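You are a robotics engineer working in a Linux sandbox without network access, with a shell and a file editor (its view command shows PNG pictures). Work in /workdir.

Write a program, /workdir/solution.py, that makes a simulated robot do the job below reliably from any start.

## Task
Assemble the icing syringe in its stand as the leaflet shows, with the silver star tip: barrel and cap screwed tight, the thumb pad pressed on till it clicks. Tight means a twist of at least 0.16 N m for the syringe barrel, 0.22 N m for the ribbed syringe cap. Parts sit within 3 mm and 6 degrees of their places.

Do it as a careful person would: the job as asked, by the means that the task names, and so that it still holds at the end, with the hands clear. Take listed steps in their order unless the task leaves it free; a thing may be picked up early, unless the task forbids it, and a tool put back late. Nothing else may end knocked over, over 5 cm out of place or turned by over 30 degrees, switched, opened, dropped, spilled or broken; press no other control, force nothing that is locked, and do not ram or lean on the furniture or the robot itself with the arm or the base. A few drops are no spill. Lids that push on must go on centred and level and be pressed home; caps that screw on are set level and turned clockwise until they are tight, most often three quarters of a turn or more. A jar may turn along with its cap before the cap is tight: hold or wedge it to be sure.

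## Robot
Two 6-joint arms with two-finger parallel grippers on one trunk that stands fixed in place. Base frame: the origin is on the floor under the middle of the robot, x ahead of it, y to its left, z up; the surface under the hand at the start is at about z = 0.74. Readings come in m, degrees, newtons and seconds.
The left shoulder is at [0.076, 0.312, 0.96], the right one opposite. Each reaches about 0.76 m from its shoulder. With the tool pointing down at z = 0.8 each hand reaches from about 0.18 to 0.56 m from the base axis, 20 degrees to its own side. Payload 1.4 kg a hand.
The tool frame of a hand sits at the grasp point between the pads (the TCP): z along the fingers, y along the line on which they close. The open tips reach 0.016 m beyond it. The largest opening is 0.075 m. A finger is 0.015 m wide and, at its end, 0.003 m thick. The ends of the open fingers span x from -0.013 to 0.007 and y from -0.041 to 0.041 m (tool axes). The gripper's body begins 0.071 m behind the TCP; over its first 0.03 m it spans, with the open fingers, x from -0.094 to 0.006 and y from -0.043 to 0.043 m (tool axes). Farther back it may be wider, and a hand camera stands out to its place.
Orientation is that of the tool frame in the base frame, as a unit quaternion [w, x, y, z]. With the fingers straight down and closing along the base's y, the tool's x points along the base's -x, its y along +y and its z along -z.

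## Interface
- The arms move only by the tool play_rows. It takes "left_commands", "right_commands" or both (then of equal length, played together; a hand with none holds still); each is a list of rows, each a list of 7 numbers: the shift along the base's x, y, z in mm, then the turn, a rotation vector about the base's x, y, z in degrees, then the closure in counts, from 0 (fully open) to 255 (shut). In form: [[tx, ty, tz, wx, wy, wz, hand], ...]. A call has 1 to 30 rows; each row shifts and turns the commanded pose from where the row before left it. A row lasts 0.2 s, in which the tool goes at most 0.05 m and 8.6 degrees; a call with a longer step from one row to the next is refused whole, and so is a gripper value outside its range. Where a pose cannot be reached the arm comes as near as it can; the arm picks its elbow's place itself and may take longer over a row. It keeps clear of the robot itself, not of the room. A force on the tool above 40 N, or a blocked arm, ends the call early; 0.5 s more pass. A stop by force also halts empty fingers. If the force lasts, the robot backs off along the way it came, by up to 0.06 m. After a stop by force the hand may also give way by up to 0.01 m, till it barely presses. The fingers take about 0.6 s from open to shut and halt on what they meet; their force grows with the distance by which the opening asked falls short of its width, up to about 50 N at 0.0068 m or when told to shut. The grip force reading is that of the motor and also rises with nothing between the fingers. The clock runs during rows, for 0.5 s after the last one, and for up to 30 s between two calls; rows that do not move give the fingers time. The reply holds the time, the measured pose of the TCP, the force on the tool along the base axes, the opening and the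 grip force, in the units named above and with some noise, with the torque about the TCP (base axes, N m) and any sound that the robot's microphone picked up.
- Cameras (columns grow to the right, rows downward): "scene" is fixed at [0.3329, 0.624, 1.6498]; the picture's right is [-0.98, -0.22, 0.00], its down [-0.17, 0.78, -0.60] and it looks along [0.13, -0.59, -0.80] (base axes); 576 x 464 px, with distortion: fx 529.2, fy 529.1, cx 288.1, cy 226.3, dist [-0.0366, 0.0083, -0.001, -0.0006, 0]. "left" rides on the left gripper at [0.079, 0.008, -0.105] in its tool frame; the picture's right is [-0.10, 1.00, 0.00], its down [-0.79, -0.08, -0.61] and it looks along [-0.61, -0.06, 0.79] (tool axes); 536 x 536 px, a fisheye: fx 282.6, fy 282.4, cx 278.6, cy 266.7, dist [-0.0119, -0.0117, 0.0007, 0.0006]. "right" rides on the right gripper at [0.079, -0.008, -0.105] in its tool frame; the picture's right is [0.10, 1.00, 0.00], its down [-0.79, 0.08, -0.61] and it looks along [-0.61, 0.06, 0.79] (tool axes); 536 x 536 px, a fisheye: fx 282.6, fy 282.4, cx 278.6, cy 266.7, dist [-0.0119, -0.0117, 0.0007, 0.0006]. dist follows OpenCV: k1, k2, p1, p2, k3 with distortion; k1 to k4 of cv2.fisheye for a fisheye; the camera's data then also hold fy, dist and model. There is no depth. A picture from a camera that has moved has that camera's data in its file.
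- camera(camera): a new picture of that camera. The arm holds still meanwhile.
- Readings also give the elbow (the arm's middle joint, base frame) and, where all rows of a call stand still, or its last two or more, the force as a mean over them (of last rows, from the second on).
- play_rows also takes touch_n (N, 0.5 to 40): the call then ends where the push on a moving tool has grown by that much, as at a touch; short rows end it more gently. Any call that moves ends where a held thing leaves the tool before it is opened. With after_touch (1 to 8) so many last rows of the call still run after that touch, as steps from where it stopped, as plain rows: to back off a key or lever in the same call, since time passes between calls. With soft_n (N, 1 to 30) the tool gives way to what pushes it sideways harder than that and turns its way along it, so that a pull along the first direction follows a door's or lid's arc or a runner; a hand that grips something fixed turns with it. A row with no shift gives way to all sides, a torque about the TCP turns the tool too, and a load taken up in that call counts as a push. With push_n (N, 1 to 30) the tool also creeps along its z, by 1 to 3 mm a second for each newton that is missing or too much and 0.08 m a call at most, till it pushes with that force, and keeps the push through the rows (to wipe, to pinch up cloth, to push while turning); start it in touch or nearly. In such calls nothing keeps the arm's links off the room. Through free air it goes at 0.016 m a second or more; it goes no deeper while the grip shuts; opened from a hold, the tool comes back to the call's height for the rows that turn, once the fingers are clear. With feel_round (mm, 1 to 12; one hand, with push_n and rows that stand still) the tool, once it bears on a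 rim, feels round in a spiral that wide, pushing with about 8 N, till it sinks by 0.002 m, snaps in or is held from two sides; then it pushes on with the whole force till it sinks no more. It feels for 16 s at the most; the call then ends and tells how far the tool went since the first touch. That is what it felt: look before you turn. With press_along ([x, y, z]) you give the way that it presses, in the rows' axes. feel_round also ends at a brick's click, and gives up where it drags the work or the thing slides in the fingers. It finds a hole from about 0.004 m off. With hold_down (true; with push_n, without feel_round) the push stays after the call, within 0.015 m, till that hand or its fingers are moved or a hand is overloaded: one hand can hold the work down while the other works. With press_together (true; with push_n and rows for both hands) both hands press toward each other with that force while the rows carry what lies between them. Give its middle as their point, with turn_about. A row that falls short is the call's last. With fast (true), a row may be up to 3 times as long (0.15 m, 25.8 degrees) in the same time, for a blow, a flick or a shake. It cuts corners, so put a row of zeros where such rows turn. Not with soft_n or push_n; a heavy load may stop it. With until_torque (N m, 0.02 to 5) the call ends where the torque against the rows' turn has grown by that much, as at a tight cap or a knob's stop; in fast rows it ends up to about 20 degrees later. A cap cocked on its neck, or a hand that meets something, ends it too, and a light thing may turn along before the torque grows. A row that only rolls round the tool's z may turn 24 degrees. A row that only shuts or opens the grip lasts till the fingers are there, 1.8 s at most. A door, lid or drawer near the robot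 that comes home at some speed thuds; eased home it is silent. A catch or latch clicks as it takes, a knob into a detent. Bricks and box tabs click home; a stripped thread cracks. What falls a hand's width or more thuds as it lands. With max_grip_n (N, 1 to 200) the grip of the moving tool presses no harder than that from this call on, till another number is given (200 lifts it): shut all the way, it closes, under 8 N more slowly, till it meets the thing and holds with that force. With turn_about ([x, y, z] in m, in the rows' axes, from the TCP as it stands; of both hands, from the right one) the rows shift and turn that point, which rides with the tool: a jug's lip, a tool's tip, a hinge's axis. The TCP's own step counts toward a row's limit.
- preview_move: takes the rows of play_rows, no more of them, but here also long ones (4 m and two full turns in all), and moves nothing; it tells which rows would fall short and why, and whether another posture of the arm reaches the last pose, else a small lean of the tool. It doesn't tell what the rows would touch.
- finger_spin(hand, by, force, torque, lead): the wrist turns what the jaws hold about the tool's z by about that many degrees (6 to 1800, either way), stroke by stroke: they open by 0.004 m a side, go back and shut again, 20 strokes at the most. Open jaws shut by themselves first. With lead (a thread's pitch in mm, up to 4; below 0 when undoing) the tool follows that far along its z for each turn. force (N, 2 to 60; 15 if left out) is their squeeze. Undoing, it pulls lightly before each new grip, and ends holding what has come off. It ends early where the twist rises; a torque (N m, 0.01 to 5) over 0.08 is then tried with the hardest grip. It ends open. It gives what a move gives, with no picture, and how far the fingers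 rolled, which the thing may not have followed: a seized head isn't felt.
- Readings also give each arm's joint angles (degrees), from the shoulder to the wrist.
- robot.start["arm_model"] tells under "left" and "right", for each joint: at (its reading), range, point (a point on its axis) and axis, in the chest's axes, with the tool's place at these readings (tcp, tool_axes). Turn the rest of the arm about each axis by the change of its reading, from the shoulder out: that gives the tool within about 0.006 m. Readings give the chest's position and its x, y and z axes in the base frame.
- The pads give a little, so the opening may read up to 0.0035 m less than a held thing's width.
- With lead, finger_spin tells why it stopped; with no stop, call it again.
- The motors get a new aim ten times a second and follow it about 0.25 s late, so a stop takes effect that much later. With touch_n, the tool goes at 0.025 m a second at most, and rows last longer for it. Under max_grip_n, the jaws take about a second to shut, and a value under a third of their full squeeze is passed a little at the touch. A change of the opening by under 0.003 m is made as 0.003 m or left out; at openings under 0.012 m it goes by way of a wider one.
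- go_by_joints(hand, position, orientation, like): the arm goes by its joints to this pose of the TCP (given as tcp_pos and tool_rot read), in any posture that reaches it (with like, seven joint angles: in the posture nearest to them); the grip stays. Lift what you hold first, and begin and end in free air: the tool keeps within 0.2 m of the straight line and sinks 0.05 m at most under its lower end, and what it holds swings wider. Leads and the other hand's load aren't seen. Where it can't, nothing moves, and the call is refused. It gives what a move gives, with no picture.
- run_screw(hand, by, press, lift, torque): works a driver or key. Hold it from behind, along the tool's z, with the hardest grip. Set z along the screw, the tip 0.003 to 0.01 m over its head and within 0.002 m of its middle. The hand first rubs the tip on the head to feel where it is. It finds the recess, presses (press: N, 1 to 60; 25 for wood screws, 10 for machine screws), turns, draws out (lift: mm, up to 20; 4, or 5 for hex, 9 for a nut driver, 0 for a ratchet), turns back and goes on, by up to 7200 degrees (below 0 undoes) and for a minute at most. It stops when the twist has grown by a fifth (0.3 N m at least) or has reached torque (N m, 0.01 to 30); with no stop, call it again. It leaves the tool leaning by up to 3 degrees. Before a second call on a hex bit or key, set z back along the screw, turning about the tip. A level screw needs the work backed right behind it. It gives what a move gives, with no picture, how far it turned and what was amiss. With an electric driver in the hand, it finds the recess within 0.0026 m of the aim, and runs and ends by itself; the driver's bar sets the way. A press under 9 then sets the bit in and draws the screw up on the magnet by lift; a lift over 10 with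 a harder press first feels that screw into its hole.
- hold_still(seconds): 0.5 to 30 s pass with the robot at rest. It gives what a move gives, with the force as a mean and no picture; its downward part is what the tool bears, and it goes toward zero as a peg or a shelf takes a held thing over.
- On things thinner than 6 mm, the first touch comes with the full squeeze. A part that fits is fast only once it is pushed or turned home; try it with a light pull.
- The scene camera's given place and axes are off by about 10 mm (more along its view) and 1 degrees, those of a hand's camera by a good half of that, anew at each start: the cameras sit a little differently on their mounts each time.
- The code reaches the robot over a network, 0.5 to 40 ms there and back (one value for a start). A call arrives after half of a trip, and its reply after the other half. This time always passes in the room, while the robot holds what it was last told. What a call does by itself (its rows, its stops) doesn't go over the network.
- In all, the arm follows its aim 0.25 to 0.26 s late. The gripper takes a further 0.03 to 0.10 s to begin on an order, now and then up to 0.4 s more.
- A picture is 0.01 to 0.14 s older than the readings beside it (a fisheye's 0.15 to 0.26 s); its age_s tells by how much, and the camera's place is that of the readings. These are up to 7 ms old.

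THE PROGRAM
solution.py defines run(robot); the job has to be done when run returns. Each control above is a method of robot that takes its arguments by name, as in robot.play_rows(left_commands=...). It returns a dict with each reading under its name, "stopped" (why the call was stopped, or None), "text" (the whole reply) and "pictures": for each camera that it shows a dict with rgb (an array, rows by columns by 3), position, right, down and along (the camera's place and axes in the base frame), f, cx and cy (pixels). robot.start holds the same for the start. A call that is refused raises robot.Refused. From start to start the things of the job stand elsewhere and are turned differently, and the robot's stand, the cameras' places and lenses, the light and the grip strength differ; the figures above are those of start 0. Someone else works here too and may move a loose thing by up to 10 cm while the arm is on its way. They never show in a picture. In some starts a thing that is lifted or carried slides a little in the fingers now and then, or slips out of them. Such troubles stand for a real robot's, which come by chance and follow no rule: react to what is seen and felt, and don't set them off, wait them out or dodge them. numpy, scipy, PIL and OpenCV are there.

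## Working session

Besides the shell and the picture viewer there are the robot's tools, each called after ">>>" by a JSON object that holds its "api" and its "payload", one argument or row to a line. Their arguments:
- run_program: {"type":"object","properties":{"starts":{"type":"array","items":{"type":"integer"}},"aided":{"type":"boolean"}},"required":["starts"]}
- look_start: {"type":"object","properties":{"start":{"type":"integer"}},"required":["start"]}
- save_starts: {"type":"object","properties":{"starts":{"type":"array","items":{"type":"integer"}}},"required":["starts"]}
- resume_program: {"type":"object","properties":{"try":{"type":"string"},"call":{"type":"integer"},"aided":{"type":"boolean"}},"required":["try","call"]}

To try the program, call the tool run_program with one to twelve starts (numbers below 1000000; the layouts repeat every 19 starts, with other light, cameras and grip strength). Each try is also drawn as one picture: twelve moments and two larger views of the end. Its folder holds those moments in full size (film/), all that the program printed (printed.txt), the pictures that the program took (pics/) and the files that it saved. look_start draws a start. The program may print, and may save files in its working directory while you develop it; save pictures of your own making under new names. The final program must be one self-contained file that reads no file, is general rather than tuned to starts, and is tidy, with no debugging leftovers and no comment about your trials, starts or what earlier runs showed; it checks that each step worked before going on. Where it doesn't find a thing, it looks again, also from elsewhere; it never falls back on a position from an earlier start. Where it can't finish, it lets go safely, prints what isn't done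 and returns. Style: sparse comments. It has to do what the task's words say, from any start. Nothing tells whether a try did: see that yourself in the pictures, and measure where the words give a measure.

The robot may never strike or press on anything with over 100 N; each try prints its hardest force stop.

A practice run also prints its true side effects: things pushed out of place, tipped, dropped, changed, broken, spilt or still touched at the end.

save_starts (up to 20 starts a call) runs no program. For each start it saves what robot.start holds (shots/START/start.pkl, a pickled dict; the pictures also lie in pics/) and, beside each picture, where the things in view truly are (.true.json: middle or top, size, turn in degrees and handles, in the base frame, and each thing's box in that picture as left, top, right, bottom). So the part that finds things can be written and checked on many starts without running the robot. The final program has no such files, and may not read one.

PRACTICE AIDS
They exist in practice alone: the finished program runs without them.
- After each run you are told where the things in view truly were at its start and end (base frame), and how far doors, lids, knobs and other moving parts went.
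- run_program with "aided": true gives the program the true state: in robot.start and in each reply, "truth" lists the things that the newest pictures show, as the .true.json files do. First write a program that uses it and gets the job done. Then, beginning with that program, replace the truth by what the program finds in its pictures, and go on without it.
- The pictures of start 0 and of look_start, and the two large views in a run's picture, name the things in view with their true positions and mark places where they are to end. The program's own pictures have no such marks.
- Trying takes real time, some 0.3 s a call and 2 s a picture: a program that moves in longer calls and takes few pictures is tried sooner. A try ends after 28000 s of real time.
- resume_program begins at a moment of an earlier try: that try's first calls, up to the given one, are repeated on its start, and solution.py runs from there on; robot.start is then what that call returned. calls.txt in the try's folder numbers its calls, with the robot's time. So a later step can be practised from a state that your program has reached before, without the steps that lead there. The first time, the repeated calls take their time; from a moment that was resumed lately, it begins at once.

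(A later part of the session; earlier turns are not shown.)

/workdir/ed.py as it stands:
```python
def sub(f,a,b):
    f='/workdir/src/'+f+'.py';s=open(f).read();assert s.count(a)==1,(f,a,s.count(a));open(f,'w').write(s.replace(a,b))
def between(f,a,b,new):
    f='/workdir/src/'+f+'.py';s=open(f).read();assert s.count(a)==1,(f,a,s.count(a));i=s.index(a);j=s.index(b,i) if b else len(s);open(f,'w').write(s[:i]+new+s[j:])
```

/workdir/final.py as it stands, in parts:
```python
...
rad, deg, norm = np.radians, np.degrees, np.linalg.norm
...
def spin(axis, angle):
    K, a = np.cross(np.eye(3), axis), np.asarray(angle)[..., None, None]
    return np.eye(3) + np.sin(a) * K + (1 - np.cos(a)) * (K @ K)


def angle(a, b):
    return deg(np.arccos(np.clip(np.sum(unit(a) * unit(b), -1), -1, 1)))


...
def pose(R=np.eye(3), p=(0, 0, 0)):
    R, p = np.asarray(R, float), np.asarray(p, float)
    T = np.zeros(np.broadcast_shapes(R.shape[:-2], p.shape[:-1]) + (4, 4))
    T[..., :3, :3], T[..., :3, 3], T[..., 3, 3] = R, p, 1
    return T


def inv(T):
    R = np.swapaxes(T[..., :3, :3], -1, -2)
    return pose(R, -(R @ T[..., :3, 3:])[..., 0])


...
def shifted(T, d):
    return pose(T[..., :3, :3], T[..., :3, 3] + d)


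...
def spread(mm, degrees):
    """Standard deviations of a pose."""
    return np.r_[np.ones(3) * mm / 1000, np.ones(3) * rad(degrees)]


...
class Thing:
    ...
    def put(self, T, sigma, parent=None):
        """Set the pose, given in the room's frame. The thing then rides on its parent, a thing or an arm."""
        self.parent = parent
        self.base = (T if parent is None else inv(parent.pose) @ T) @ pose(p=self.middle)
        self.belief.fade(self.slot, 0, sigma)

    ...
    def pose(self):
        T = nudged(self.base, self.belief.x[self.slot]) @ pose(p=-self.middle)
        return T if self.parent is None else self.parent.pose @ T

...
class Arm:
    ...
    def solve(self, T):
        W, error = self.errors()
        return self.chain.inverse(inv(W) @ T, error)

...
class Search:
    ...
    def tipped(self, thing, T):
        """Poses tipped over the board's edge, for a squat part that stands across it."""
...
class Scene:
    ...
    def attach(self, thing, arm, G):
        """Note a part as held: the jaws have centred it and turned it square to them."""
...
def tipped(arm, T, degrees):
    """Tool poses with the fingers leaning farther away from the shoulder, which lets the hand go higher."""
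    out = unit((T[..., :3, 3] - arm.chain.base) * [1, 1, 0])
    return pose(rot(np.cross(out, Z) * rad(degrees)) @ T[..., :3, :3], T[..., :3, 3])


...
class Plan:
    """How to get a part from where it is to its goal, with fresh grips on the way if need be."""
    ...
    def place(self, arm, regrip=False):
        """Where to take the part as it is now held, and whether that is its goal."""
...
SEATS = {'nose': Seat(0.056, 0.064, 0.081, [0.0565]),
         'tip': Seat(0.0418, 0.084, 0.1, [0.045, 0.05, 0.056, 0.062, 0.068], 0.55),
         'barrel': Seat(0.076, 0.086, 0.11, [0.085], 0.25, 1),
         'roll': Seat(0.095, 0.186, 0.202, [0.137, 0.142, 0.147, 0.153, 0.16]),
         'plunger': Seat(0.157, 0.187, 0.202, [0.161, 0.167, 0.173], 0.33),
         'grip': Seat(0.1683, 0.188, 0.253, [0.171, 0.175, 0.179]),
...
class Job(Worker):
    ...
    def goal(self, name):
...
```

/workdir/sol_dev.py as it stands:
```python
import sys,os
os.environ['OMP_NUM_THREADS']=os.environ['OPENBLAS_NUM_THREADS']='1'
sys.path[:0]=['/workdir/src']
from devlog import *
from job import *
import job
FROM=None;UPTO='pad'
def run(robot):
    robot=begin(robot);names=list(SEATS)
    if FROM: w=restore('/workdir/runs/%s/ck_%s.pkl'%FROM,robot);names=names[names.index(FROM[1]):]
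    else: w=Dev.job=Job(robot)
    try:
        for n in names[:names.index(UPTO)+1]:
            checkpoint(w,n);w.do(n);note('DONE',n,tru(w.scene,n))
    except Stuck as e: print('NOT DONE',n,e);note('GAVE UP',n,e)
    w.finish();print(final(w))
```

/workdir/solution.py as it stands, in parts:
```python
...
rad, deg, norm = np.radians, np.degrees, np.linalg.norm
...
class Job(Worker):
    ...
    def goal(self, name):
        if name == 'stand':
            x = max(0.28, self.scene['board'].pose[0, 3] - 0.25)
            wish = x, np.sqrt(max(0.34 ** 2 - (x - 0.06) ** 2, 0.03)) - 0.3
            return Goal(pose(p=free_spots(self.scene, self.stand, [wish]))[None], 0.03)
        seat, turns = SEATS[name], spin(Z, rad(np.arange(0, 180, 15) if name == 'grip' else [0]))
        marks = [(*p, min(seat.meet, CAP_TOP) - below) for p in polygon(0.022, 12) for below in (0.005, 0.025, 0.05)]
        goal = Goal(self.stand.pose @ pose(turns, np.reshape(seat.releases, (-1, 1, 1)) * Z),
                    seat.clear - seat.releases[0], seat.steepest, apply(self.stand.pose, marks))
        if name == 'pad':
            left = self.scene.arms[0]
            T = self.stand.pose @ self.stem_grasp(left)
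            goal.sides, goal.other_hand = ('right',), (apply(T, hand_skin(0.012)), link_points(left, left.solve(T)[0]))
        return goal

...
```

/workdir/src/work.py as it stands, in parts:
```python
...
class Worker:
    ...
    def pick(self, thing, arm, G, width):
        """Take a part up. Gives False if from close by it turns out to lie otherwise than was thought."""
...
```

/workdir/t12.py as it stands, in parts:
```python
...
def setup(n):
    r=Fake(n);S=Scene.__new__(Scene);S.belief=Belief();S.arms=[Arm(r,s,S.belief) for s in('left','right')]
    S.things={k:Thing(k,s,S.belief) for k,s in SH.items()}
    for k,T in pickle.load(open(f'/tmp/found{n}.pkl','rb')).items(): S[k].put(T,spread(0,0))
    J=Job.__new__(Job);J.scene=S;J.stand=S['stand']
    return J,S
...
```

View /workdir/v/a.png

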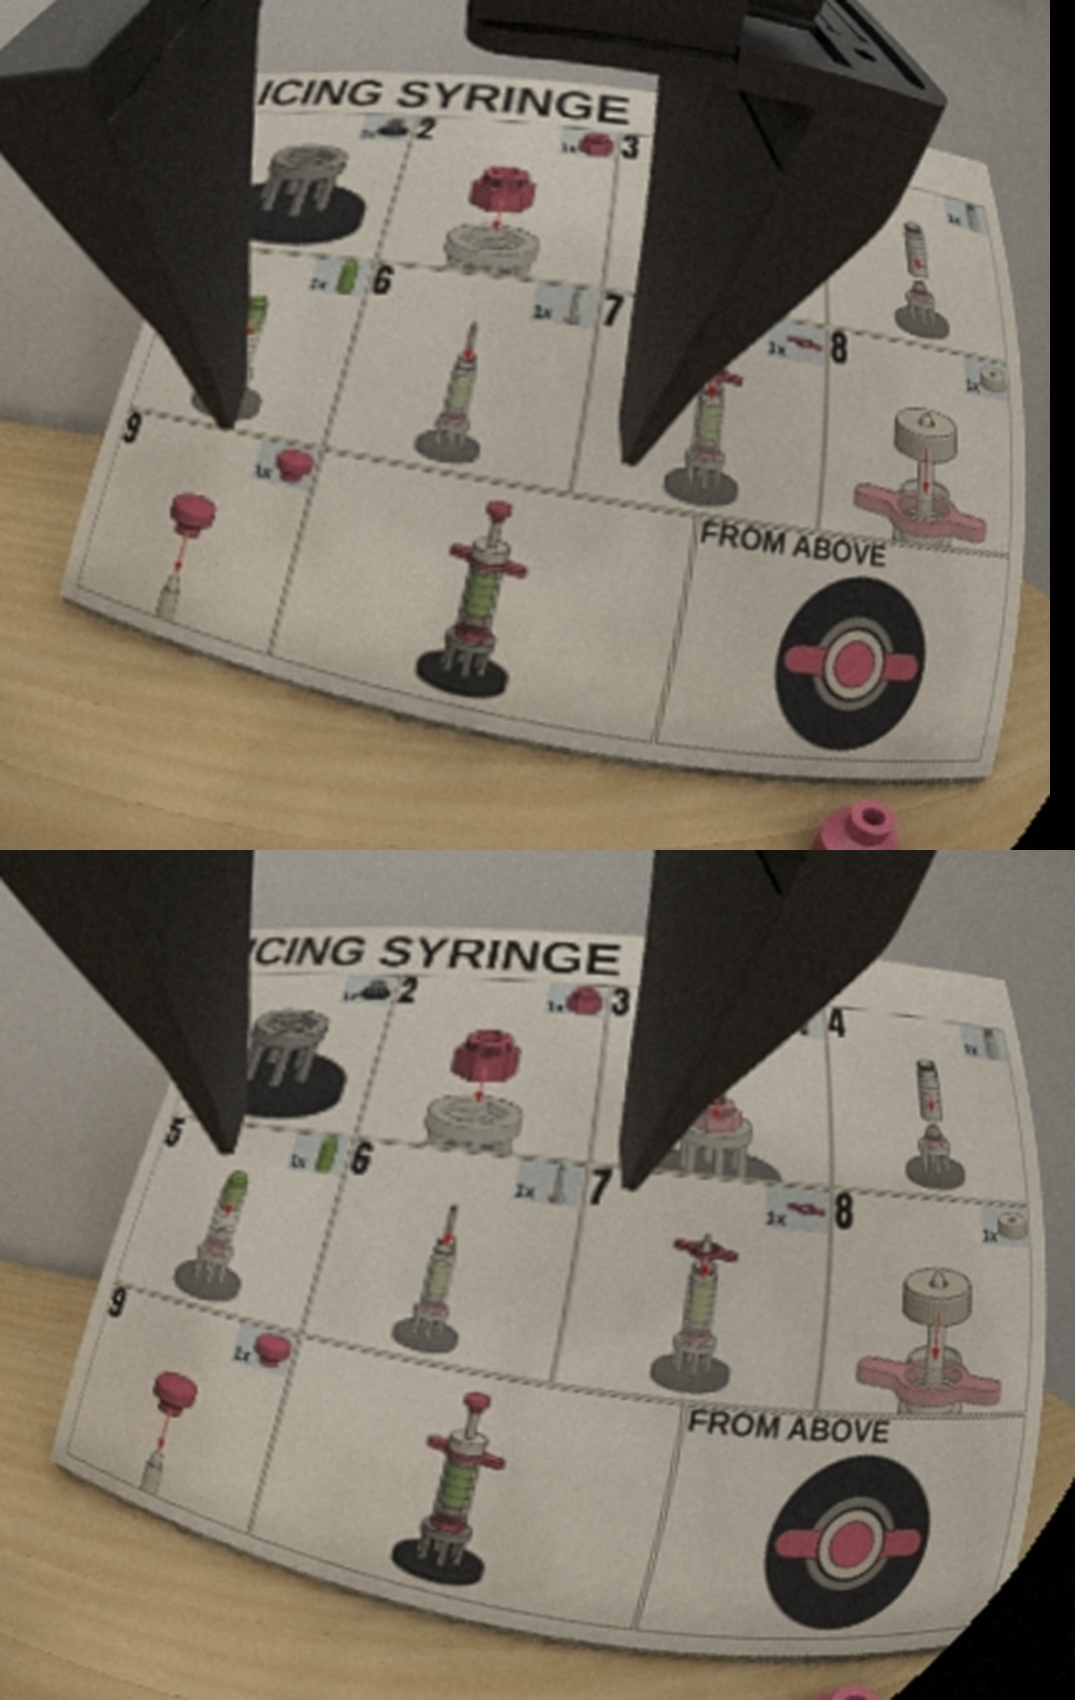

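```bash
cd /workdir; cat src/grasp.py; cat t33.py
```

```text
from route import *

# Where a part can be held: half width, lower and upper end (mm), and the turns about its axis.
BANDS = {'stand': [(32.1, 52, 64, [0])],
         'nose': [(20, 0, 19.7, [30]), (16.7, 19.7, 29.9, [0, 20, 40])],
         'tip': [(12, 44.1, 53, [0]), (9, 28, 44, [0])],
         'barrel': [(22, 0, 92, [0]), (19.4, 92.3, 112, [0])],
         'roll': [(16, 4, 58, [0])],
         'plunger': [(6, 9, 76, [0])],
         'grip': [(25.5, 0, 9, [-45, -30, -15, 0, 15, 30, 45])],
         'cap': [(24.5, 0, 17, [0])],
         'pad': [(16, 10.2, 19.9, [0]), (8.8, 0, 6, [0])]}
FOLD = {'nose': 6, 'grip': 2}
PLAY, BACK, NEVER = 0.014, pose(p=[0, 0, -0.045]), 99.0


def likenesses(thing):
    """The turns that leave a part looking the same."""
    fold = FOLD.get(thing.name, 24)
    turns = pose(spin(Z, np.arange(fold) * 2 * np.pi / fold))
    return np.r_[turns, turns @ pose(DOWN, thing.height * Z)] if thing.name == 'roll' else turns


def end_on(thing, G):
    """Near 1 for grasps in which the camera looks along the part's axis, and so cannot tell its tilt."""
    return ramp(abs(unit((G @ MOUNTS['left'])[:, :3, 3] - thing.middle)[:, 2]), 0.91, 0.95)


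def grasps(thing):
    """Poses of the tool in the part's frame, with the width held and a cost for how insecure the hold is."""
    found = []
    for r, z0, z1, turns in BANDS[thing.name]:
        heights = np.linspace(z0 + 2, z1 - 1, int(np.clip((z1 - z0) / 9, 3, 8)))
        lean, h, depth, turn = grid(np.arange(-180, 180, 12), heights, (3, 10, 13)[:2 + (z1 - z0 < 12)], turns).T
        R = leaning(turn, lean)
        G = pose(R, (np.outer(h, Z) - depth[:, None] * R[:, :, 2]) / 1000)
        x, _, z = apply(inv(G), np.outer(np.linspace(z0, z1, 60), Z) / 1000).T * 1000
        hold = np.clip(np.minimum.reduce([7 - x, 15.5 - z, 0.7 * (x - z + 19), z + 25]), 0, 6).mean(0) * (z1 - z0)
        P, width = apply(inv(G), thing.shape.skin[:500]), np.full(len(G), r / 500)
        wide = abs(P[..., 1]) > r / 1000 + 0.001
        clear = np.where(wide, hand_distance(P, r / 500) - 0.003, hand_distance(P, 1) - 0.012).min(1) > 0
        cost = 10 / (hold + 1e-3) + 3 * abs(h / 1000 - thing.middle[2]) + 0.5 * end_on(thing, G)
        found.append([v[clear & (hold > 9)] for v in (G, width, cost)])
    return [np.concatenate(v) for v in zip(*found)]


def outward(arm, point, lean):
    """Tool axes with the fingers leaning away from the shoulder, toward a point."""
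    d = point - arm.chain.base
    return leaning(deg(np.arctan2(d[1], d[0])), lean)


def tipped(arm, T, degrees):
    """Tool poses with the fingers leaning farther away from the shoulder, which lets the hand go higher."""
    out = unit((T[..., :3, 3] - arm.chain.base) * [1, 1, 0])
    return pose(rot(np.cross(out, Z) * rad(degrees)) @ T[..., :3, :3], T[..., :3, 3])


def effort(room, T, gap, rise, fine=0.7, margin=0.0):
    """A cost for having the tool at each pose, leaving other things aside. It must be able to back off and to rise."""
    arm, cost = room.arm, np.full(T.shape[:-2], NEVER)
    ok = T[..., 2, 3] - 0.11 * T[..., 2, 2] > TABLE + 0.04
    q, slack = arm.solve(T[ok])
    ok[ok] = slack > 2
    T, q, gap = T[ok], q[slack > 2], np.broadcast_to(gap, ok.shape)[ok]
    if len(T):
        raised = [shifted(T, min(rise, 0.045) * Z), shifted(T, rise * Z), tipped(arm, shifted(T, rise * Z), 8), T @ BACK]
        low, high, leant, back = arm.solve(np.array(raised))[1]
        slack = np.minimum.reduce([slack[slack > 2] - 1, low, np.maximum(high, leant - 2), back + 3])
        shut, wide = hand_corners(0), hand_corners(1) - hand_corners(0)
        tips, body = (over_ground(room.board, apply(T, shut[part] + wide[part] * gap[:, None, None])) - margin
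                      for part in (slice(22), slice(22, None)))
        sloping = deg(np.arccos(np.clip(-T[:, 2, 2], -1, 1))) / 90
        cost[ok] = np.where((slack > 1 + 1500 * max(margin, 0)) & (tips > 0.001) & (body > 0.004),
                            1.5 / (abs(slack) + 1) + 0.0004 / (abs(tips) + 0.0005) + 0.003 / (abs(body) + 0.001)
                            + 0.6 * sloping ** 2 + 0.25 * q[:, 4] ** 2 + 0.02 * q[:, 5] ** 2
                            + fine * np.minimum(q[:, 2] - 0.1, 0) ** 2 + 15 * np.minimum(q[:, 2] + 0.55, 0) ** 2, NEVER)
    return cost


def crowding(room, T, gap, margin=0.0):
    """A cost for how near the hand comes to other things at each pose: shut, open, and on its way there."""
    gap = np.reshape(gap, (-1, 1))
    near = [room.around(T @ pose(p=[0, 0, -back]), gap) - back / 12 for back in (0, 0.02, 0.045)]
    near += [room.around(T, gap - PLAY), room.tree.query(link_points(room.arm, room.arm.solve(T)[0]))[0].min(1) - 0.05]
    near = np.min(near, 0) - margin
    return np.where(near > 0.001, 0.003 / (abs(near) + 0.001), NEVER)


def cheapest(room, T, gap, cost, margin=0.0):
    """The cost and index of the best pose once other things are counted in."""
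    T, gap, order = T.reshape(-1, 4, 4), np.broadcast_to(gap, cost.shape).ravel(), np.argsort(cost, axis=None)
    best = NEVER, 0
    for i in range(0, min(len(order), 3600), 60):
        some = order[i:i + 60]
        if cost.flat[some[0]] + 0.05 > best[0]:
            break
        total = cost.flat[some] + crowding(room, T[some], gap[some], margin)
        best = min(best, (total.min(), some[np.argmin(total)]))
    return best[0], np.unravel_index(best[1], cost.shape)


class Goal:
    """Poses in which a part may be let go: rows of equally good ones, each row higher and worse than the one before.
    Marks are points that the camera should see from there."""

    def __init__(self, poses, rise, steepest=180, marks=None):
        self.poses, self.rise, self.steepest, self.marks = poses, rise, steepest, marks
        self.sides, self.other_hand = ('left', 'right'), None


class Plan:
    """How to get a part from where it is to its goal, with fresh grips on the way if need be."""
    LYING = {'tip': 82, 'plunger': 99, 'barrel': 90, 'roll': 90, 'pad': 96, 'cap': 90, 'nose': 90}
    REGRIP, MARGIN = 1.0, 0.0012

    def __init__(self, scene, thing, goal):
        self.scene, self.thing, self.goal = scene, thing, goal
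        self.rooms = {arm: Room(scene, arm, [thing], False) for arm in scene.arms}
        self.G, self.width, self.insecure = grasps(thing)
        self.turns = likenesses(thing)
        batches = np.array_split(np.arange(len(self.G)), len(self.G) // 150 + 1)
        self.value = {arm: np.concatenate([self.to_goal(arm, self.G[i], self.width[i], self.MARGIN)[0] for i in batches])
                      + self.insecure for arm in scene.arms}
        self.direct, self.stops = min(value.min() for value in self.value.values()), None

    def tools(self, poses, G):
        return (np.reshape(poses, (-1, 1, 1, 4, 4)) @ self.turns) @ G[:, None]

    def to_goal(self, arm, G, width, margin):
        """The cost of reaching the goal with each grasp, and the tool's pose there."""
        goal, value, best = self.goal, np.full(len(G), NEVER), G.copy()
        room = Room(self.scene, arm, [self.thing], False)
        if goal.other_hand:
            room.add(*goal.other_hand)
        usable = np.flatnonzero((angle(G[:, :3, 2], -Z) <= goal.steepest + (0 if margin else 7)) & (arm.side in goal.sides))
        blind = end_on(self.thing, G)
        for poses in goal.poses[:len(goal.poses) * len(usable)]:
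            higher = poses[0, 2, 3] - goal.poses[0, 0, 2, 3]
            T = np.swapaxes(self.tools(poses, G[usable]), 0, 1).reshape(len(usable), -1, 4, 4)
            cost = 1.5 * effort(room, T, width[usable, None] + PLAY, goal.rise - higher, 1.5, margin) + 30 * higher
            for k in np.argsort(cost, 1).T[:24 if goal.other_hand or not margin else 2]:
                i = np.flatnonzero(cost[np.arange(len(k)), k] + 0.1 < value[usable])
                if len(i):
                    total = cost[i, k[i]] + crowding(room, T[i, k[i]], width[usable[i]] + PLAY, margin)
                    if goal.marks is not None:
                        sight = room.in_sight(T[i, k[i]], width[usable[i]], goal.marks)
                        total += (blind[usable[i]] + ramp(sight, 0.75, 0.3)) * (2.5 if margin else 0.8)
                    i, total = (v[total < value[usable[i]]] for v in (i, total))
                    value[usable[i]], best[usable[i]] = total, T[i, k[i]]
        return value, best

    def find_stops(self):
        """Poses in which the part could be put down, and what it costs to go on from each."""
        name, poses, extra = self.thing.name, [], []
        rests = [(0, a) for a in range(0, 360 // FOLD.get(name, 24), 15)] * (name != 'tip')
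        rests += [(self.LYING[name], a) for a in range(0, 360, 30)] if name in self.LYING else []
        for spot in free_spots(self.scene, self.thing):
            for tilt, turn in rests:
                R = spin(Z, rad(turn)) @ spin(Y, rad(tilt))
                poses.append(pose(R, spot - [*(R @ self.thing.middle)[:2], (self.thing.shape.P @ R[2]).min()]))
                extra.append(self.REGRIP + tilt / 100)
        self.stops = np.array(poses)
        gap = self.width[:, None] + PLAY
        visits = {arm: np.array([effort(room, self.tools(stop, self.G)[0], gap, 0.03, margin=self.MARGIN).min(1)
                                 for stop in poses]) + 0.1 for arm, room in self.rooms.items()}
        for _ in range(3):
            self.onward = extra + np.min([(visits[arm] + self.value[arm]).min(1) for arm in visits], 0)
            for arm in visits:
                self.value[arm] = np.minimum(self.value[arm], (visits[arm].T + self.onward).min(1) + self.insecure)

    def approach(self, arm, skew=0, margin=0.0):
        """An arm's best way to take the part, and its cost. A lying part may be taken askew: the jaws turn it square."""
        thing, room, gap = self.thing, self.rooms[arm], self.width[:, None] + PLAY
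        T = self.tools(thing.pose, self.G)[0] @ pose(p=0.007 * Z)
        T = pose(spin(Z, rad(skew)) @ T[..., :3, :3], T[..., :3, 3]) @ pose(p=-0.007 * Z)
        cost = effort(room, T, gap, 0.03, margin=margin) + self.value[arm][:, None] + 0.04 * abs(skew)
        good = cost < NEVER
        cost[good] += 2 * room.screened(T[good]) + sum(0.6 * (norm(T[good] - F, axis=(1, 2)) < 0.3) for F in thing.failed)
        if skew:
            skin = apply(inv(T[good]) @ thing.pose, thing.shape.skin[:200])
            cost[good] += NEVER * (hand_distance(skin, gap[np.nonzero(good)[0]]).min(-1) < 0.002)
        cost, (c, k) = cheapest(room, T, gap, cost, margin)
        strain = 20 * max(norm((thing.centre - arm.chain.base)[:2]) - 0.54, 0) * (thing.name == 'stand')
        return cost + strain, arm, inv(thing.pose) @ T[c, k], self.width[c]

    def pick(self):
        """The arm, grasp and width for taking the part up."""
        options = [self.approach(arm) for arm in self.rooms]
        for margin, enough in ((0, self.direct + self.REGRIP + 1), (-0.002, NEVER)):
            if min(option[0] for option in options) >= enough:
                if self.stops is None:
                    self.find_stops()
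                skews = (0, -8, 8, -16, 16) if abs(self.thing.pose[2, 2]) < 0.7 else (0,)
                options = [self.approach(arm, skew, margin) for arm in self.rooms for skew in skews]
        self.cost, *best = min(options, key=lambda o: o[0])
        if self.cost >= NEVER:
            raise Stuck('there is no way to take the %s' % self.thing.name)
        return best

    def place(self, arm, regrip=False):
        """Where to take the part as it is now held, and whether that is its goal."""
        G, room, width = (inv(self.thing.pose) @ arm.pose)[None], self.rooms[arm], np.array([arm.gap + 0.001])
        (cost,), (T,) = self.to_goal(arm, G, width, 0)
        cost += 20 * regrip
        options = [(cost, T @ inv(G[0]), True)]
        if cost > self.direct + self.REGRIP + 1:
            if self.stops is None:
                self.find_stops()
            T = self.tools(self.stops, G)
            cost, (i, _, k) = cheapest(room, T, width + PLAY, effort(room, T, width + PLAY, 0.03) + self.onward[:, None, None])
            options.append((cost + 0.5, self.stops[i] @ self.turns[k], False))
        self.cost, *best = min(options, key=lambda o: o[0])
        return best if self.cost < 20 else (anywhere(self.scene, arm), False)


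def free_spots(scene, thing, wishes=((0.33, 0.12), (0.34, -0.24), (0.34, 0.3), (0.44, 0.04))):
    """For each wish, the nearest level spot with room around it."""
    board, size = scene['board'].pose[:3, 3], min(thing.size, 0.06)
    spots = grid(np.arange(max(0.27, board[0] - 0.31 + size), 0.56, 0.01), np.arange(-0.45, 0.45, 0.01), [TABLE])
    beside = (abs(spots - board)[:, :2] - scene['board'].shape.box[1, :2]).max(1)
    spots[beside < 0, 2] = BOARD
    others = [apply(t.pose, t.shape.skin[:200]) for t in scene.things.values()
              if t.known and thing not in (t, t.parent) and t.name not in ('table', 'board')]
    room = cKDTree(np.concatenate(others)[:, :2]).query(spots[:, :2])[0] - size
    cramped = 3 * np.maximum(0.06 - room, 0) + 9 * ((abs(beside) < size + 0.008) | (room < 0.02))
    return [spots[np.argmin(norm(spots[:, :2] - wish, axis=1) + cramped)] for wish in wishes]


def anywhere(scene, arm):
    """A pose on a free spot for whatever a hand holds, however it holds it."""
    thing = arm.held
    spot, = free_spots(scene, thing, [thing.centre[:2] if arm.heavy else (0.36, 0.2 * arm.sign)])
    tool = arm.pose if arm.heavy else pose(outward(arm, spot, 10))
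    T = tool @ inv(arm.pose) @ thing.pose
    lowest = min(apply(T, thing.shape.P)[:, 2].min(), apply(tool, hand_corners(OPEN))[:, 2].min() - 0.005)
    return shifted(T, spot - [*apply(T, thing.middle)[:2], lowest])
"planner on shuffled layouts: t33.py seed0 seed1"
import os
os.environ['OMP_NUM_THREADS']=os.environ['OPENBLAS_NUM_THREADS']='1'
from t12 import *
ALL=[pickle.load(open(f'/tmp/found{n}.pkl','rb')) for n in range(19)]
def shuffle(S,n,rng):
    b=S['board'].pose[:3,3];placed=[apply(S[k].pose,S[k].shape.skin) for k in('leaflet','block','plain tip')]
    for k in ['stand',*SEATS]:
        t=S[k]
        for _ in range(500):
            m=rng.integers(19);T=ALL[m][k];c=apply(T,t.middle);a=rng.uniform(0,6.28)
            d=rng.uniform(0,.1 if rng.random()<.3 else .03)*np.array([np.cos(a),np.sin(a),0])+(b-ALL[m]['board'][:3,3])
            T=pose(p=c+d)@pose(spin(Z,rng.uniform(0,6.28)))@pose(p=-c)@T
            tilt=angle(T[:3,2],Z);R=T[:3,:3]
            if 1.5<tilt<30 or 60<tilt<75: continue
            P=apply(T,t.shape.skin);low=P[P[:,2]<P[:,2].min()+.011]
            on=(abs(low-b)[:,:2]<S['board'].shape.box[1,:2]).all(1)
            if 0<on.mean()<1: continue
            T=shifted(T,((BOARD if on.all() else TABLE)-P[:,2].min())*Z);P=apply(T,t.shape.skin)
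            if cKDTree(np.concatenate(placed)[:,:2]).query(P[:,:2])[0].min()<.008: continue
            t.put(T,spread(0,0));placed.append(P);break
if __name__=='__main__':
  for seed in range(int(sys.argv[1]),int(sys.argv[2])):
    rng=np.random.default_rng(seed);n=seed%19
    J,S=setup(n);shuffle(S,n,rng);out='%2d'%seed;t0=time.time()
    for k in ['stand',*SEATS]:
        t=S[k];c=t.centre;tl=angle(t.pose[:3,2],Z)
        try: goal=J.goal(k)
        except Stuck as e: out+=' GOAL!!!';continue
        o=' |'+k[:3];bad=False
        try:
            P=Plan(S,t,goal)
            for i in range(5):
                arm,G,w=P.pick();T=t.pose@G;arm.q=arm.solve(T)[0];arm.gap=w-.001;bend=deg(arm.q[2])+76
                o+=' %s%.1f bend%.0f'%(arm.side[0].upper(),P.cost,bend);bad|=bend<35 or i>1
                S.attach(t,arm,G);dest,final=P.place(arm);arm.held=None
                t.put(dest,spread(0,0))
                if final: break
        except Stuck: o+=' STUCK!!!';bad=True
        if bad: out+=o+' at %.2f %.2f tilt %.0f'%(*c[:2],tl)
        t.put(goal.poses[0,0],spread(0,0)) if k=='stand' else t.put(S['stand'].pose@pose(p=[0,0,SEATS[k].seat]),spread(0,0),S['stand'])
    print(out,'%.0fs'%(time.time()-t0),flush=True)
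```

```bash
cd /workdir; cat src/parts.py
```

```text
from shape import *

TABLE, BOARD = 0.74, 0.75


def polygon(r, n, start=0.0):
    return [(r * np.cos(a), r * np.sin(a)) for a in start + np.arange(n) * 2 * np.pi / n]


def hexagon(flats):
    return polygon(flats / np.sqrt(3), 6, np.pi / 6)


def rectangle(x0, x1, y0, y1):
    return [(x0, y0), (x1, y0), (x1, y1), (x0, y1)]


def wings(r, w, reach):
    a = np.arcsin(w / r)
    half = [(reach - w + w * np.cos(t), w * np.sin(t)) for t in np.linspace(-np.pi / 2, np.pi / 2, 13)]
    half += [(r * np.cos(t), r * np.sin(t)) for t in np.linspace(a, np.pi - a, 25)]
    return half + [(-x, -y) for x, y in half]


def shapes():
    posts = [([(0, 11), (3.7, 11), (3.7, 54), (0, 54)], p) for p in polygon(26.2, 6)]
    return {
        'table': Shape(prisms=[(rectangle(-322, 490, -681, 681), -40, -10)], step=15, voxel=5),
        'board': Shape(prisms=[(rectangle(-69.2, 69.2, -399.2, 399.2), -10, 0)], step=6, voxel=2),
        'block': Shape(prisms=[(rectangle(-20.1, 20.1, 162.2, 255.4), 0, 36)], step=2.5, voxel=1),
        'plain tip': Shape([([(0, 36), (9, 36), (9, 48), (12, 48), (12, 57), (8.5, 57), (8.5, 40), (0, 40)], (0, 237))]),
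        'leaflet': Shape(prisms=[([(0, 0), (193, 0), (193, 3), (7, 3), (136, 262), (132, 265)], -210, 210)], step=8, voxel=2),
        'stand': Shape([([(0, 0), (60, 0), (60, 14.5), (0, 14.5)],),
                        ([(13.8, 52), (32.1, 52), (32.1, 64), (18, 64), (18, 56), (13.8, 56)],)] + posts,
                       cuts=[(hexagon(40.5), 56, 64.01)], step=2),
        'nose': Shape([([(9.2, 0), (13, 0), (13, 18), (16.5, 18), (16.5, 29.8), (9.2, 29.8)],)],
                      [(hexagon(39.6), 0, 19.6)], [(polygon(9.5, 24), -1, 19.8)]),
        'tip': Shape([([(0, 0), (5.4, 0), (9.2, 35), (9.2, 44.1), (12, 44.1), (12, 53), (8.5, 53), (7, 20), (0, 20)],)]),
        'barrel': Shape([([(0, 0), (22, 0), (22, 92.3), (19.4, 92.3), (19.4, 112), (0, 112)],)],
                        lines=[(22, 25.4 + 14.06 * i) for i in range(5)], clear=True),
        'roll': Shape([([(0, 0), (13.4, 0), (15.1, 2), (16, 5), (16, 57), (15.1, 60), (13.4, 62), (0, 62)],)]),
        'plunger': Shape([([(0, 0), (14.7, 0), (16.7, 3), (16.7, 8.9), (6.1, 8.9), (6.1, 76), (4, 76), (4, 82),
                            (2.8, 84), (0, 84)],)]),
        'grip': Shape(prisms=[(wings(25.9, 9.3, 53.8), 0, 9)], cuts=[(polygon(19.9, 60), 0, 9)]),
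        'cap': Shape([([(20, 0), (24.5, 0), (24.5, 17), (6.2, 17), (6.2, 15), (20, 15)],)]),
        'pad': Shape([([(4.4, 0), (8.8, 0), (8.8, 6), (16, 10.2), (16, 19.9), (0, 19.9), (0, 10), (4.4, 10)],)], step=1.2)}


COLOURS = {'table': 'wood', 'board': 'blue', 'block': 'odd', 'leaflet': 'odd', 'stand': 'odd', 'nose': 'pink',
           'barrel': 'odd', 'roll': 'green', 'plunger': 'white', 'grip': 'pink', 'cap': 'white', 'pad': 'pink'}
```

```bash
cd /workdir; cat t12.py | head -30; ls /tmp/found*.pkl | wc -l; cat > t42.py <<'E'
"grip placement with wings square to the stand"
import os
os.environ['OMP_NUM_THREADS']=os.environ['OPENBLAS_NUM_THREADS']='1'
from t12 import *
rng=np.random.default_rng(int(sys.argv[1]))
for n in range(int(sys.argv[1]),19,2):
    J,S=setup(n);g=J.goal('stand');S['stand'].put(g.poses[0,0]@pose(spin(Z,rng.uniform(0,6.28)),[*rng.normal(0,.005,2),0]),spread(0,0))
    for k in ['nose','tip','barrel','roll','plunger']: S[k].put(S['stand'].pose@pose(p=[0,0,SEATS[k].seat]),spread(0,0),S['stand'])
    t=S['grip'];T0=t.pose.copy();o='%2d'%n
    for step in (1,4):
        t.put(T0,spread(0,0));goal=J.goal('grip');goal.poses=goal.poses[:,::step]
        P=Plan(S,t,goal)
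        for i in range(3):
            arm,G,w=P.pick();T=t.pose@G;arm.q=arm.solve(T)[0];arm.gap=w-.001;c=P.cost
            S.attach(t,arm,G);dest,final=P.place(arm);tool=dest@inv(t.pose)@arm.pose;arm.held=None
            q,sl=arm.solve(tool);up=shifted(tool,(.253-(inv(S['stand'].pose)@dest)[2,3])*Z)
            o+=' |%s pick %.2f place %.2f bend %.0f q6 %.0f slack %.0f up %.0f/%.0f beta %.0f'%(arm.side[0],c,P.cost,deg(q[2])+76,deg(q[5]),sl,arm.solve(up)[1],arm.solve(tipped(arm,up,8))[1],angle(G[:3,2],-Z))
            t.put(dest,spread(0,0))
            if final: break
    print(o,flush=True)
E
(python t42.py 0 > /tmp/a0 2>&1 &  python t42.py 1 > /tmp/a1 2>&1; wait); cat /tmp/a0 /tmp/a1 | grep -v "^c\|^ *$" | tail -40
```

```text
"offline planner test"
from t10 import *
from job import *
def setup(n):
    r=Fake(n);S=Scene.__new__(Scene);S.belief=Belief();S.arms=[Arm(r,s,S.belief) for s in('left','right')]
    S.things={k:Thing(k,s,S.belief) for k,s in SH.items()}
    for k,T in pickle.load(open(f'/tmp/found{n}.pkl','rb')).items(): S[k].put(T,spread(0,0))
    J=Job.__new__(Job);J.scene=S;J.stand=S['stand']
    return J,S
if __name__=='__main__':
  for n in map(int,sys.argv[1:]):
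    J,S=setup(n);out='%2d'%n;t0=time.time()
    for k in ['stand',*SEATS]:
        t=S[k]
        try: goal=J.goal(k)
        except Stuck as e: out+=' GOAL!!!';continue
        if k=='stand': out+=' (%.2f %.2f)'%tuple(goal.poses[0,0,:2,3])
        out+=' |'+k[:3]
        try:
            P=Plan(S,t,goal)
            for i in range(4):
                arm,G,w=P.pick();T=t.pose@G;arm.q=arm.solve(T)[0];arm.gap=w-.001
                out+=' %s%.1f b%.0f l%.0f'%(arm.side[0].upper(),P.cost,angle(G[:3,2],-Z),angle(T[:3,2],-Z))
                arm.held=t;dest,final=P.place(arm);arm.held=None
                t.put(dest,spread(0,0));out+='>%.0f%s'%(angle((dest@G)[:3,2],-Z),'^' if (dest@G)[2,0]>.2 else '')
                if final:
                    h=(dest@pose(p=t.middle))[2,3]-t.middle[2]-goal.poses[0,0,2,3]
                    if h>.001: out+='+%.0f'%(h*1000)
                    break
        except Stuck: out+=' STUCK!!!'
19
 0 |r pick 3.71 place 1.13 bend 88 q6 -92 slack 25 up 7/17 beta 12 |r pick 3.72 place 1.13 bend 88 q6 91 slack 25 up 7/17 beta 12
 2 |r pick 1.66 place 0.75 bend 99 q6 -14 slack 41 up 29/38 beta 24 |r pick 1.66 place 0.75 bend 99 q6 -14 slack 41 up 29/38 beta 24
 4 |r pick 1.58 place 0.67 bend 85 q6 -10 slack 32 up 15/25 beta 12 |r pick 1.59 place 0.68 bend 85 q6 5 slack 33 up 15/25 beta 12
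 6 |r pick 1.62 place 0.67 bend 85 q6 -4 slack 33 up 15/25 beta 12 |r pick 1.63 place 0.68 bend 85 q6 -18 slack 32 up 14/25 beta 12
 8 |r pick 1.62 place 0.67 bend 86 q6 -10 slack 33 up 15/25 beta 12 |r pick 1.64 place 0.68 bend 86 q6 -25 slack 32 up 14/24 beta 12
10 |r pick 1.76 place 0.73 bend 100 q6 8 slack 42 up 30/38 beta 24 |r pick 1.77 place 0.73 bend 100 q6 8 slack 42 up 30/38 beta 24
12 |r pick 1.62 place 0.68 bend 84 q6 -1 slack 33 up 15/25 beta 12 |r pick 1.63 place 0.69 bend 84 q6 -30 slack 31 up 13/23 beta 12
14 |r pick 1.65 place 0.67 bend 85 q6 -5 slack 33 up 15/25 beta 12 |r pick 1.67 place 0.68 bend 85 q6 -20 slack 32 up 14/24 beta 12
16 |r pick 1.47 place 0.67 bend 85 q6 -7 slack 33 up 15/25 beta 12 |r pick 1.48 place 0.67 bend 85 q6 -7 slack 33 up 15/25 beta 12
18 |r pick 1.57 place 0.67 bend 85 q6 3 slack 33 up 15/25 beta 12 |r pick 1.58 place 0.68 bend 85 q6 17 slack 32 up 14/25 beta 12
 1 |r pick 1.93 place 0.74 bend 98 q6 -0 slack 41 up 30/38 beta 24 |r pick 1.94 place 0.74 bend 98 q6 -0 slack 41 up 30/38 beta 24
 3 |r pick 1.56 place 0.67 bend 83 q6 7 slack 32 up 15/25 beta 12 |r pick 1.56 place 0.68 bend 83 q6 21 slack 32 up 14/24 beta 12
 5 |r pick 1.54 place 0.68 bend 84 q6 -6 slack 32 up 15/25 beta 12 |r pick 1.54 place 0.68 bend 84 q6 -6 slack 32 up 15/25 beta 12
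 7 |r pick 1.64 place 0.68 bend 84 q6 5 slack 33 up 15/25 beta 12 |r pick 1.64 place 0.68 bend 84 q6 -10 slack 32 up 15/25 beta 12
 9 |r pick 1.57 place 0.68 bend 86 q6 -6 slack 33 up 15/25 beta 12 |r pick 1.58 place 0.68 bend 86 q6 -20 slack 32 up 14/24 beta 12
11 |r pick 1.60 place 0.67 bend 85 q6 9 slack 33 up 15/25 beta 12 |r pick 1.60 place 0.67 bend 85 q6 9 slack 33 up 15/25 beta 12
13 |r pick 1.83 place 0.73 bend 99 q6 9 slack 42 up 30/38 beta 24 |r pick 1.83 place 0.73 bend 99 q6 9 slack 42 up 30/38 beta 24
15 |r pick 1.56 place 0.68 bend 83 q6 6 slack 32 up 14/25 beta 12 |r pick 1.57 place 0.68 bend 83 q6 6 slack 32 up 14/25 beta 12
17 |r pick 1.54 place 0.67 bend 87 q6 -5 slack 33 up 15/25 beta 12 |r pick 1.54 place 0.67 bend 87 q6 10 slack 33 up 15/25 beta 12
```

```bash
cd /workdir; python - <<'E'
from ed import *
sub('job',"rad(np.arange(0, 180, 15) if name == 'grip' else [0])","rad([0, 60, 120] if name == 'grip' else [0])")
E
cp sol_dev.py solution.py
```

```text
(no output)
```

>>> {"api": "run_program", "payload": {
  "starts": [107,108,109,110,111,112,113,114],
  "aided": true
}}

```text
start 107: the program ran to its end; ended at 1208 s after 666 calls; force stops 0; side effects: none; picture: runs/059_start107/film.png
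truly, at the start (base frame, m): syringe stand middle [0.504, -0.154, 0.782], turned 101.0 degrees; six-sided syringe nose middle [0.557, -0.043, 0.765], turned -77.0 degrees; collared star tip middle [0.619, 0.094, 0.749], turned 89.0 degrees; chilled buttercream roll middle [0.543, 0.235, 0.781], turned 118.0 degrees; syringe plunger middle [0.637, -0.417, 0.751], turned 97.0 degrees; winged finger grip middle [0.522, -0.303, 0.754], turned -30.0 degrees; syringe barrel middle [0.469, 0.21, 0.772], turned -97.0 degrees; ribbed syringe cap middle [0.522, -0.4, 0.758], turned -90.0 degrees; thumb pad middle [0.435, -0.405, 0.75], turned 54.0 degrees; collared plain tip middle [0.522, 0.137, 0.781], turned -90.0 degrees; syringe parts board middle [0.522, -0.1, 0.763], turned -90.0 degrees
truly, at the end (base frame, m): syringe stand middle [0.273, -0.047, 0.772], turned 135.0 degrees; six-sided syringe nose middle [0.273, -0.047, 0.811], turned -105.0 degrees; collared star tip middle [0.273, -0.047, 0.808], turned 54.0 degrees; chilled buttercream roll middle [0.274, -0.047, 0.866], turned 47.0 degrees; syringe plunger middle [0.273, -0.047, 0.939], turned -51.0 degrees; winged finger grip middle [0.273, -0.047, 0.913], turned -46.0 degrees; syringe barrel middle [0.273, -0.047, 0.872], turned -51.0 degrees; ribbed syringe cap middle [0.273, -0.047, 0.926], turned 112.0 degrees; thumb pad middle [0.273, -0.047, 0.983], turned 159.0 degrees; collared plain tip middle [0.522, 0.137, 0.78], turned -90.0 degrees
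ALL IN PLACE

start 108: the program ran to its end; ended at 946 s after 569 calls; force stops 0; side effects: none; picture: runs/059_start108/film.png
truly, at the start (base frame, m): syringe stand middle [0.502, 0.077, 0.782], turned 85.0 degrees; six-sided syringe nose middle [0.591, 0.27, 0.765], turned -168.0 degrees; collared star tip middle [0.619, 0.198, 0.749], turned -128.0 degrees; chilled buttercream roll middle [0.466, 0.479, 0.781], turned -60.0 degrees; syringe plunger middle [0.379, 0.275, 0.751], turned 79.0 degrees; winged finger grip middle [0.45, -0.058, 0.754], turned -86.0 degrees; syringe barrel middle [0.55, 0.456, 0.772], turned 139.0 degrees; ribbed syringe cap middle [0.534, -0.236, 0.758], turned -22.0 degrees; thumb pad middle [0.545, -0.314, 0.751], turned -28.0 degrees; collared plain tip middle [0.522, 0.337, 0.781], turned -90.0 degrees; syringe parts board middle [0.522, 0.1, 0.763], turned -90.0 degrees
truly, at the end (base frame, m): syringe stand middle [0.27, -0.039, 0.772], turned 43.0 degrees; six-sided syringe nose middle [0.27, -0.039, 0.811], turned 102.0 degrees; collared star tip middle [0.27, -0.04, 0.808], turned -99.0 degrees; chilled buttercream roll middle [0.27, -0.04, 0.866], turned -153.0 degrees; syringe plunger middle [0.269, -0.039, 0.939], turned -154.0 degrees; winged finger grip middle [0.269, -0.039, 0.913], turned 164.0 degrees; syringe barrel middle [0.27, -0.039, 0.872], turned 122.0 degrees; ribbed syringe cap middle [0.27, -0.039, 0.926], turned -180.0 degrees; thumb pad middle [0.269, -0.039, 0.983], turned 67.0 degrees; collared plain tip middle [0.522, 0.337, 0.78], turned -90.0 degrees
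ALL IN PLACE

start 109: the program ran to its end; ended at 864 s after 527 calls; force stops 0; side effects: none; picture: runs/059_start109/film.png
truly, at the start (base frame, m): syringe stand middle [0.533, 0.01, 0.782], turned -1.0 degrees; six-sided syringe nose middle [0.438, 0.228, 0.761], turned 60.0 degrees; collared star tip middle [0.482, 0.143, 0.776], turned -132.0 degrees; chilled buttercream roll middle [0.63, 0.347, 0.756], turned 91.0 degrees; syringe plunger middle [0.499, -0.12, 0.792], turned 22.0 degrees; winged finger grip middle [0.522, -0.203, 0.754], turned -30.0 degrees; syringe barrel middle [0.487, 0.379, 0.772], turned -46.0 degrees; ribbed syringe cap middle [0.514, -0.322, 0.758], turned 139.0 degrees; thumb pad middle [0.563, -0.396, 0.76], turned 170.0 degrees; syringe parts board middle [0.522, 0.0, 0.763], turned -90.0 degrees; collared plain tip middle [0.522, 0.237, 0.781], turned -90.0 degrees
truly, at the end (base frame, m): syringe stand middle [0.286, -0.034, 0.772], turned -46.0 degrees; six-sided syringe nose middle [0.286, -0.034, 0.811], turned 72.0 degrees; collared star tip middle [0.286, -0.034, 0.808], turned 177.0 degrees; chilled buttercream roll middle [0.287, -0.035, 0.866], turned -125.0 degrees; syringe plunger middle [0.286, -0.034, 0.939], turned 49.0 degrees; winged finger grip middle [0.286, -0.034, 0.913], turned 12.0 degrees; syringe barrel middle [0.286, -0.034, 0.872], turned -160.0 degrees; ribbed syringe cap middle [0.286, -0.034, 0.926], turned -165.0 degrees; thumb pad middle [0.286, -0.034, 0.983], turned -71.0 degrees; collared plain tip middle [0.522, 0.237, 0.78], turned -90.0 degrees
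ALL IN PLACE

start 110: the program ran to its end; ended at 853 s after 528 calls; force stops 0; side effects: none; picture: runs/059_start110/film.png
truly, at the start (base frame, m): syringe stand middle [0.522, 0.05, 0.782], turned -90.0 degrees; six-sided syringe nose middle [0.442, 0.283, 0.762], turned 87.0 degrees; collared star tip middle [0.406, 0.335, 0.749], turned 82.0 degrees; chilled buttercream roll middle [0.507, 0.498, 0.756], turned 179.0 degrees; syringe plunger middle [0.582, -0.053, 0.792], turned -46.0 degrees; winged finger grip middle [0.463, -0.224, 0.754], turned -30.0 degrees; syringe barrel middle [0.588, 0.361, 0.772], turned -133.0 degrees; ribbed syringe cap middle [0.581, -0.257, 0.758], turned -142.0 degrees; thumb pad middle [0.584, -0.362, 0.751], turned 75.0 degrees; collared plain tip middle [0.522, 0.287, 0.781], turned -90.0 degrees; syringe parts board middle [0.522, 0.05, 0.763], turned -90.0 degrees
truly, at the end (base frame, m): syringe stand middle [0.27, -0.04, 0.772], turned -121.0 degrees; six-sided syringe nose middle [0.27, -0.04, 0.811], turned 178.0 degrees; collared star tip middle [0.27, -0.04, 0.808], turned 75.0 degrees; chilled buttercream roll middle [0.27, -0.04, 0.866], turned -118.0 degrees; syringe plunger middle [0.27, -0.039, 0.939], turned -30.0 degrees; winged finger grip middle [0.27, -0.04, 0.913], turned 178.0 degrees; syringe barrel middle [0.27, -0.04, 0.872], turned 125.0 degrees; ribbed syringe cap middle [0.27, -0.04, 0.926], turned 42.0 degrees; thumb pad middle [0.27, -0.039, 0.983], turned -136.0 degrees; collared plain tip middle [0.522, 0.287, 0.78], turned -90.0 degrees
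ALL IN PLACE

start 111: the program ran to its end; ended at 1040 s after 634 calls; force stops 0; side effects: syringe cream broken; picture: runs/059_start111/film.png
truly, at the start (base frame, m): syringe stand middle [0.608, -0.046, 0.78], turned -80.0 degrees; six-sided syringe nose middle [0.462, 0.115, 0.765], turned -138.0 degrees; collared star tip middle [0.599, 0.048, 0.766], turned -5.0 degrees; chilled buttercream roll middle [0.46, 0.241, 0.781], turned -129.0 degrees; syringe plunger middle [0.58, 0.144, 0.792], turned -56.0 degrees; winged finger grip middle [0.479, -0.241, 0.754], turned -144.0 degrees; syringe barrel middle [0.581, 0.325, 0.772], turned 5.0 degrees; ribbed syringe cap middle [0.556, -0.353, 0.758], turned -17.0 degrees; thumb pad middle [0.44, -0.339, 0.751], turned -118.0 degrees; syringe parts board middle [0.522, -0.05, 0.763], turned -90.0 degrees; collared plain tip middle [0.522, 0.187, 0.781], turned -90.0 degrees
truly, at the end (base frame, m): syringe stand middle [0.287, -0.042, 0.772], turned -31.0 degrees; six-sided syringe nose middle [0.287, -0.042, 0.811], turned 28.0 degrees; collared star tip middle [0.287, -0.042, 0.808], turned -51.0 degrees; chilled buttercream roll middle [0.287, -0.043, 0.866], turned -175.0 degrees; syringe plunger middle [0.287, -0.042, 0.939], turned -99.0 degrees; winged finger grip middle [0.287, -0.042, 0.913], turned -91.0 degrees; syringe barrel middle [0.287, -0.042, 0.872], turned 126.0 degrees; ribbed syringe cap middle [0.287, -0.042, 0.926], turned -146.0 degrees; thumb pad middle [0.287, -0.042, 0.983], turned -1.0 degrees; collared plain tip middle [0.522, 0.187, 0.781], turned -90.0 degrees
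ALL IN PLACE

start 112: the program ran to its end; ended at 841 s after 508 calls; force stops 0; side effects: none; picture: runs/059_start112/film.png
truly, at the start (base frame, m): syringe stand middle [0.559, 0.056, 0.78], turned -47.0 degrees; six-sided syringe nose middle [0.408, 0.12, 0.765], turned -11.0 degrees; collared star tip middle [0.392, 0.271, 0.766], turned -6.0 degrees; chilled buttercream roll middle [0.588, 0.312, 0.756], turned -90.0 degrees; syringe plunger middle [0.502, -0.193, 0.792], turned -31.0 degrees; winged finger grip middle [0.403, -0.227, 0.754], turned 103.0 degrees; syringe barrel middle [0.461, 0.378, 0.768], turned 129.0 degrees; ribbed syringe cap middle [0.539, -0.26, 0.758], turned 160.0 degrees; thumb pad middle [0.499, -0.42, 0.76], turned 73.0 degrees; collared plain tip middle [0.472, 0.187, 0.781], turned -90.0 degrees; syringe parts board middle [0.472, -0.05, 0.763], turned -90.0 degrees
truly, at the end (base frame, m): syringe stand middle [0.272, -0.03, 0.772], turned -90.0 degrees; six-sided syringe nose middle [0.272, -0.03, 0.811], turned 89.0 degrees; collared star tip middle [0.272, -0.029, 0.808], turned -42.0 degrees; chilled buttercream roll middle [0.272, -0.029, 0.866], turned -69.0 degrees; syringe plunger middle [0.272, -0.03, 0.939], turned 14.0 degrees; winged finger grip middle [0.272, -0.03, 0.913], turned 91.0 degrees; syringe barrel middle [0.272, -0.03, 0.872], turned 22.0 degrees; ribbed syringe cap middle [0.272, -0.03, 0.926], turned -159.0 degrees; thumb pad middle [0.272, -0.03, 0.983], turned -163.0 degrees; collared plain tip middle [0.472, 0.187, 0.78], turned -90.0 degrees
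ALL IN PLACE

start 113: the program ran to its end; ended at 1000 s after 598 calls; force stops 0; side effects: none; picture: runs/059_start113/film.png
truly, at the start (base frame, m): syringe stand middle [0.522, -0.1, 0.782], turned -90.0 degrees; six-sided syringe nose middle [0.587, 0.155, 0.765], turned -6.0 degrees; collared star tip middle [0.44, 0.271, 0.766], turned 25.0 degrees; chilled buttercream roll middle [0.542, 0.275, 0.781], turned 146.0 degrees; syringe plunger middle [0.554, -0.208, 0.792], turned -110.0 degrees; winged finger grip middle [0.487, -0.259, 0.754], turned -81.0 degrees; syringe barrel middle [0.507, 0.199, 0.772], turned -169.0 degrees; ribbed syringe cap middle [0.486, -0.373, 0.758], turned -112.0 degrees; thumb pad middle [0.59, -0.478, 0.76], turned -127.0 degrees; syringe parts board middle [0.522, -0.1, 0.763], turned -90.0 degrees; collared plain tip middle [0.522, 0.137, 0.781], turned -90.0 degrees
truly, at the end (base frame, m): syringe stand middle [0.262, -0.044, 0.772], turned -46.0 degrees; six-sided syringe nose middle [0.262, -0.044, 0.811], turned -47.0 degrees; collared star tip middle [0.262, -0.044, 0.808], turned -64.0 degrees; chilled buttercream roll middle [0.263, -0.044, 0.866], turned 100.0 degrees; syringe plunger middle [0.262, -0.043, 0.939], turned -78.0 degrees; winged finger grip middle [0.262, -0.044, 0.913], turned 133.0 degrees; syringe barrel middle [0.262, -0.044, 0.872], turned 110.0 degrees; ribbed syringe cap middle [0.262, -0.044, 0.926], turned -75.0 degrees; thumb pad middle [0.262, -0.043, 0.983], turned -9.0 degrees; collared plain tip middle [0.522, 0.137, 0.78], turned -90.0 degrees
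ALL IN PLACE

start 114: the program ran to its end; ended at 905 s after 542 calls; force stops 0; side effects: none; picture: runs/059_start114/film.png
truly, at the start (base frame, m): syringe stand middle [0.522, 0.05, 0.782], turned -90.0 degrees; six-sided syringe nose middle [0.465, 0.177, 0.765], turned 93.0 degrees; collared star tip middle [0.477, 0.259, 0.776], turned -77.0 degrees; chilled buttercream roll middle [0.458, 0.329, 0.781], turned 102.0 degrees; syringe plunger middle [0.573, -0.052, 0.792], turned 80.0 degrees; winged finger grip middle [0.579, -0.148, 0.754], turned -88.0 degrees; syringe barrel middle [0.555, 0.341, 0.772], turned 132.0 degrees; ribbed syringe cap middle [0.494, -0.171, 0.758], turned -167.0 degrees; thumb pad middle [0.632, -0.308, 0.75], turned 34.0 degrees; collared plain tip middle [0.522, 0.287, 0.781], turned -90.0 degrees
truly, at the end (base frame, m): syringe stand middle [0.273, -0.034, 0.772], turned -121.0 degrees; six-sided syringe nose middle [0.273, -0.034, 0.811], turned -121.0 degrees; collared star tip middle [0.273, -0.034, 0.808], turned -131.0 degrees; chilled buttercream roll middle [0.273, -0.034, 0.866], turned 41.0 degrees; syringe plunger middle [0.273, -0.034, 0.939], turned 102.0 degrees; winged finger grip middle [0.273, -0.034, 0.913], turned -60.0 degrees; syringe barrel middle [0.273, -0.034, 0.872], turned 112.0 degrees; ribbed syringe cap middle [0.273, -0.034, 0.926], turned -126.0 degrees; thumb pad middle [0.273, -0.034, 0.983], turned 161.0 degrees; collared plain tip middle [0.522, 0.287, 0.78], turned -90.0 degrees
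ALL IN PLACE
```

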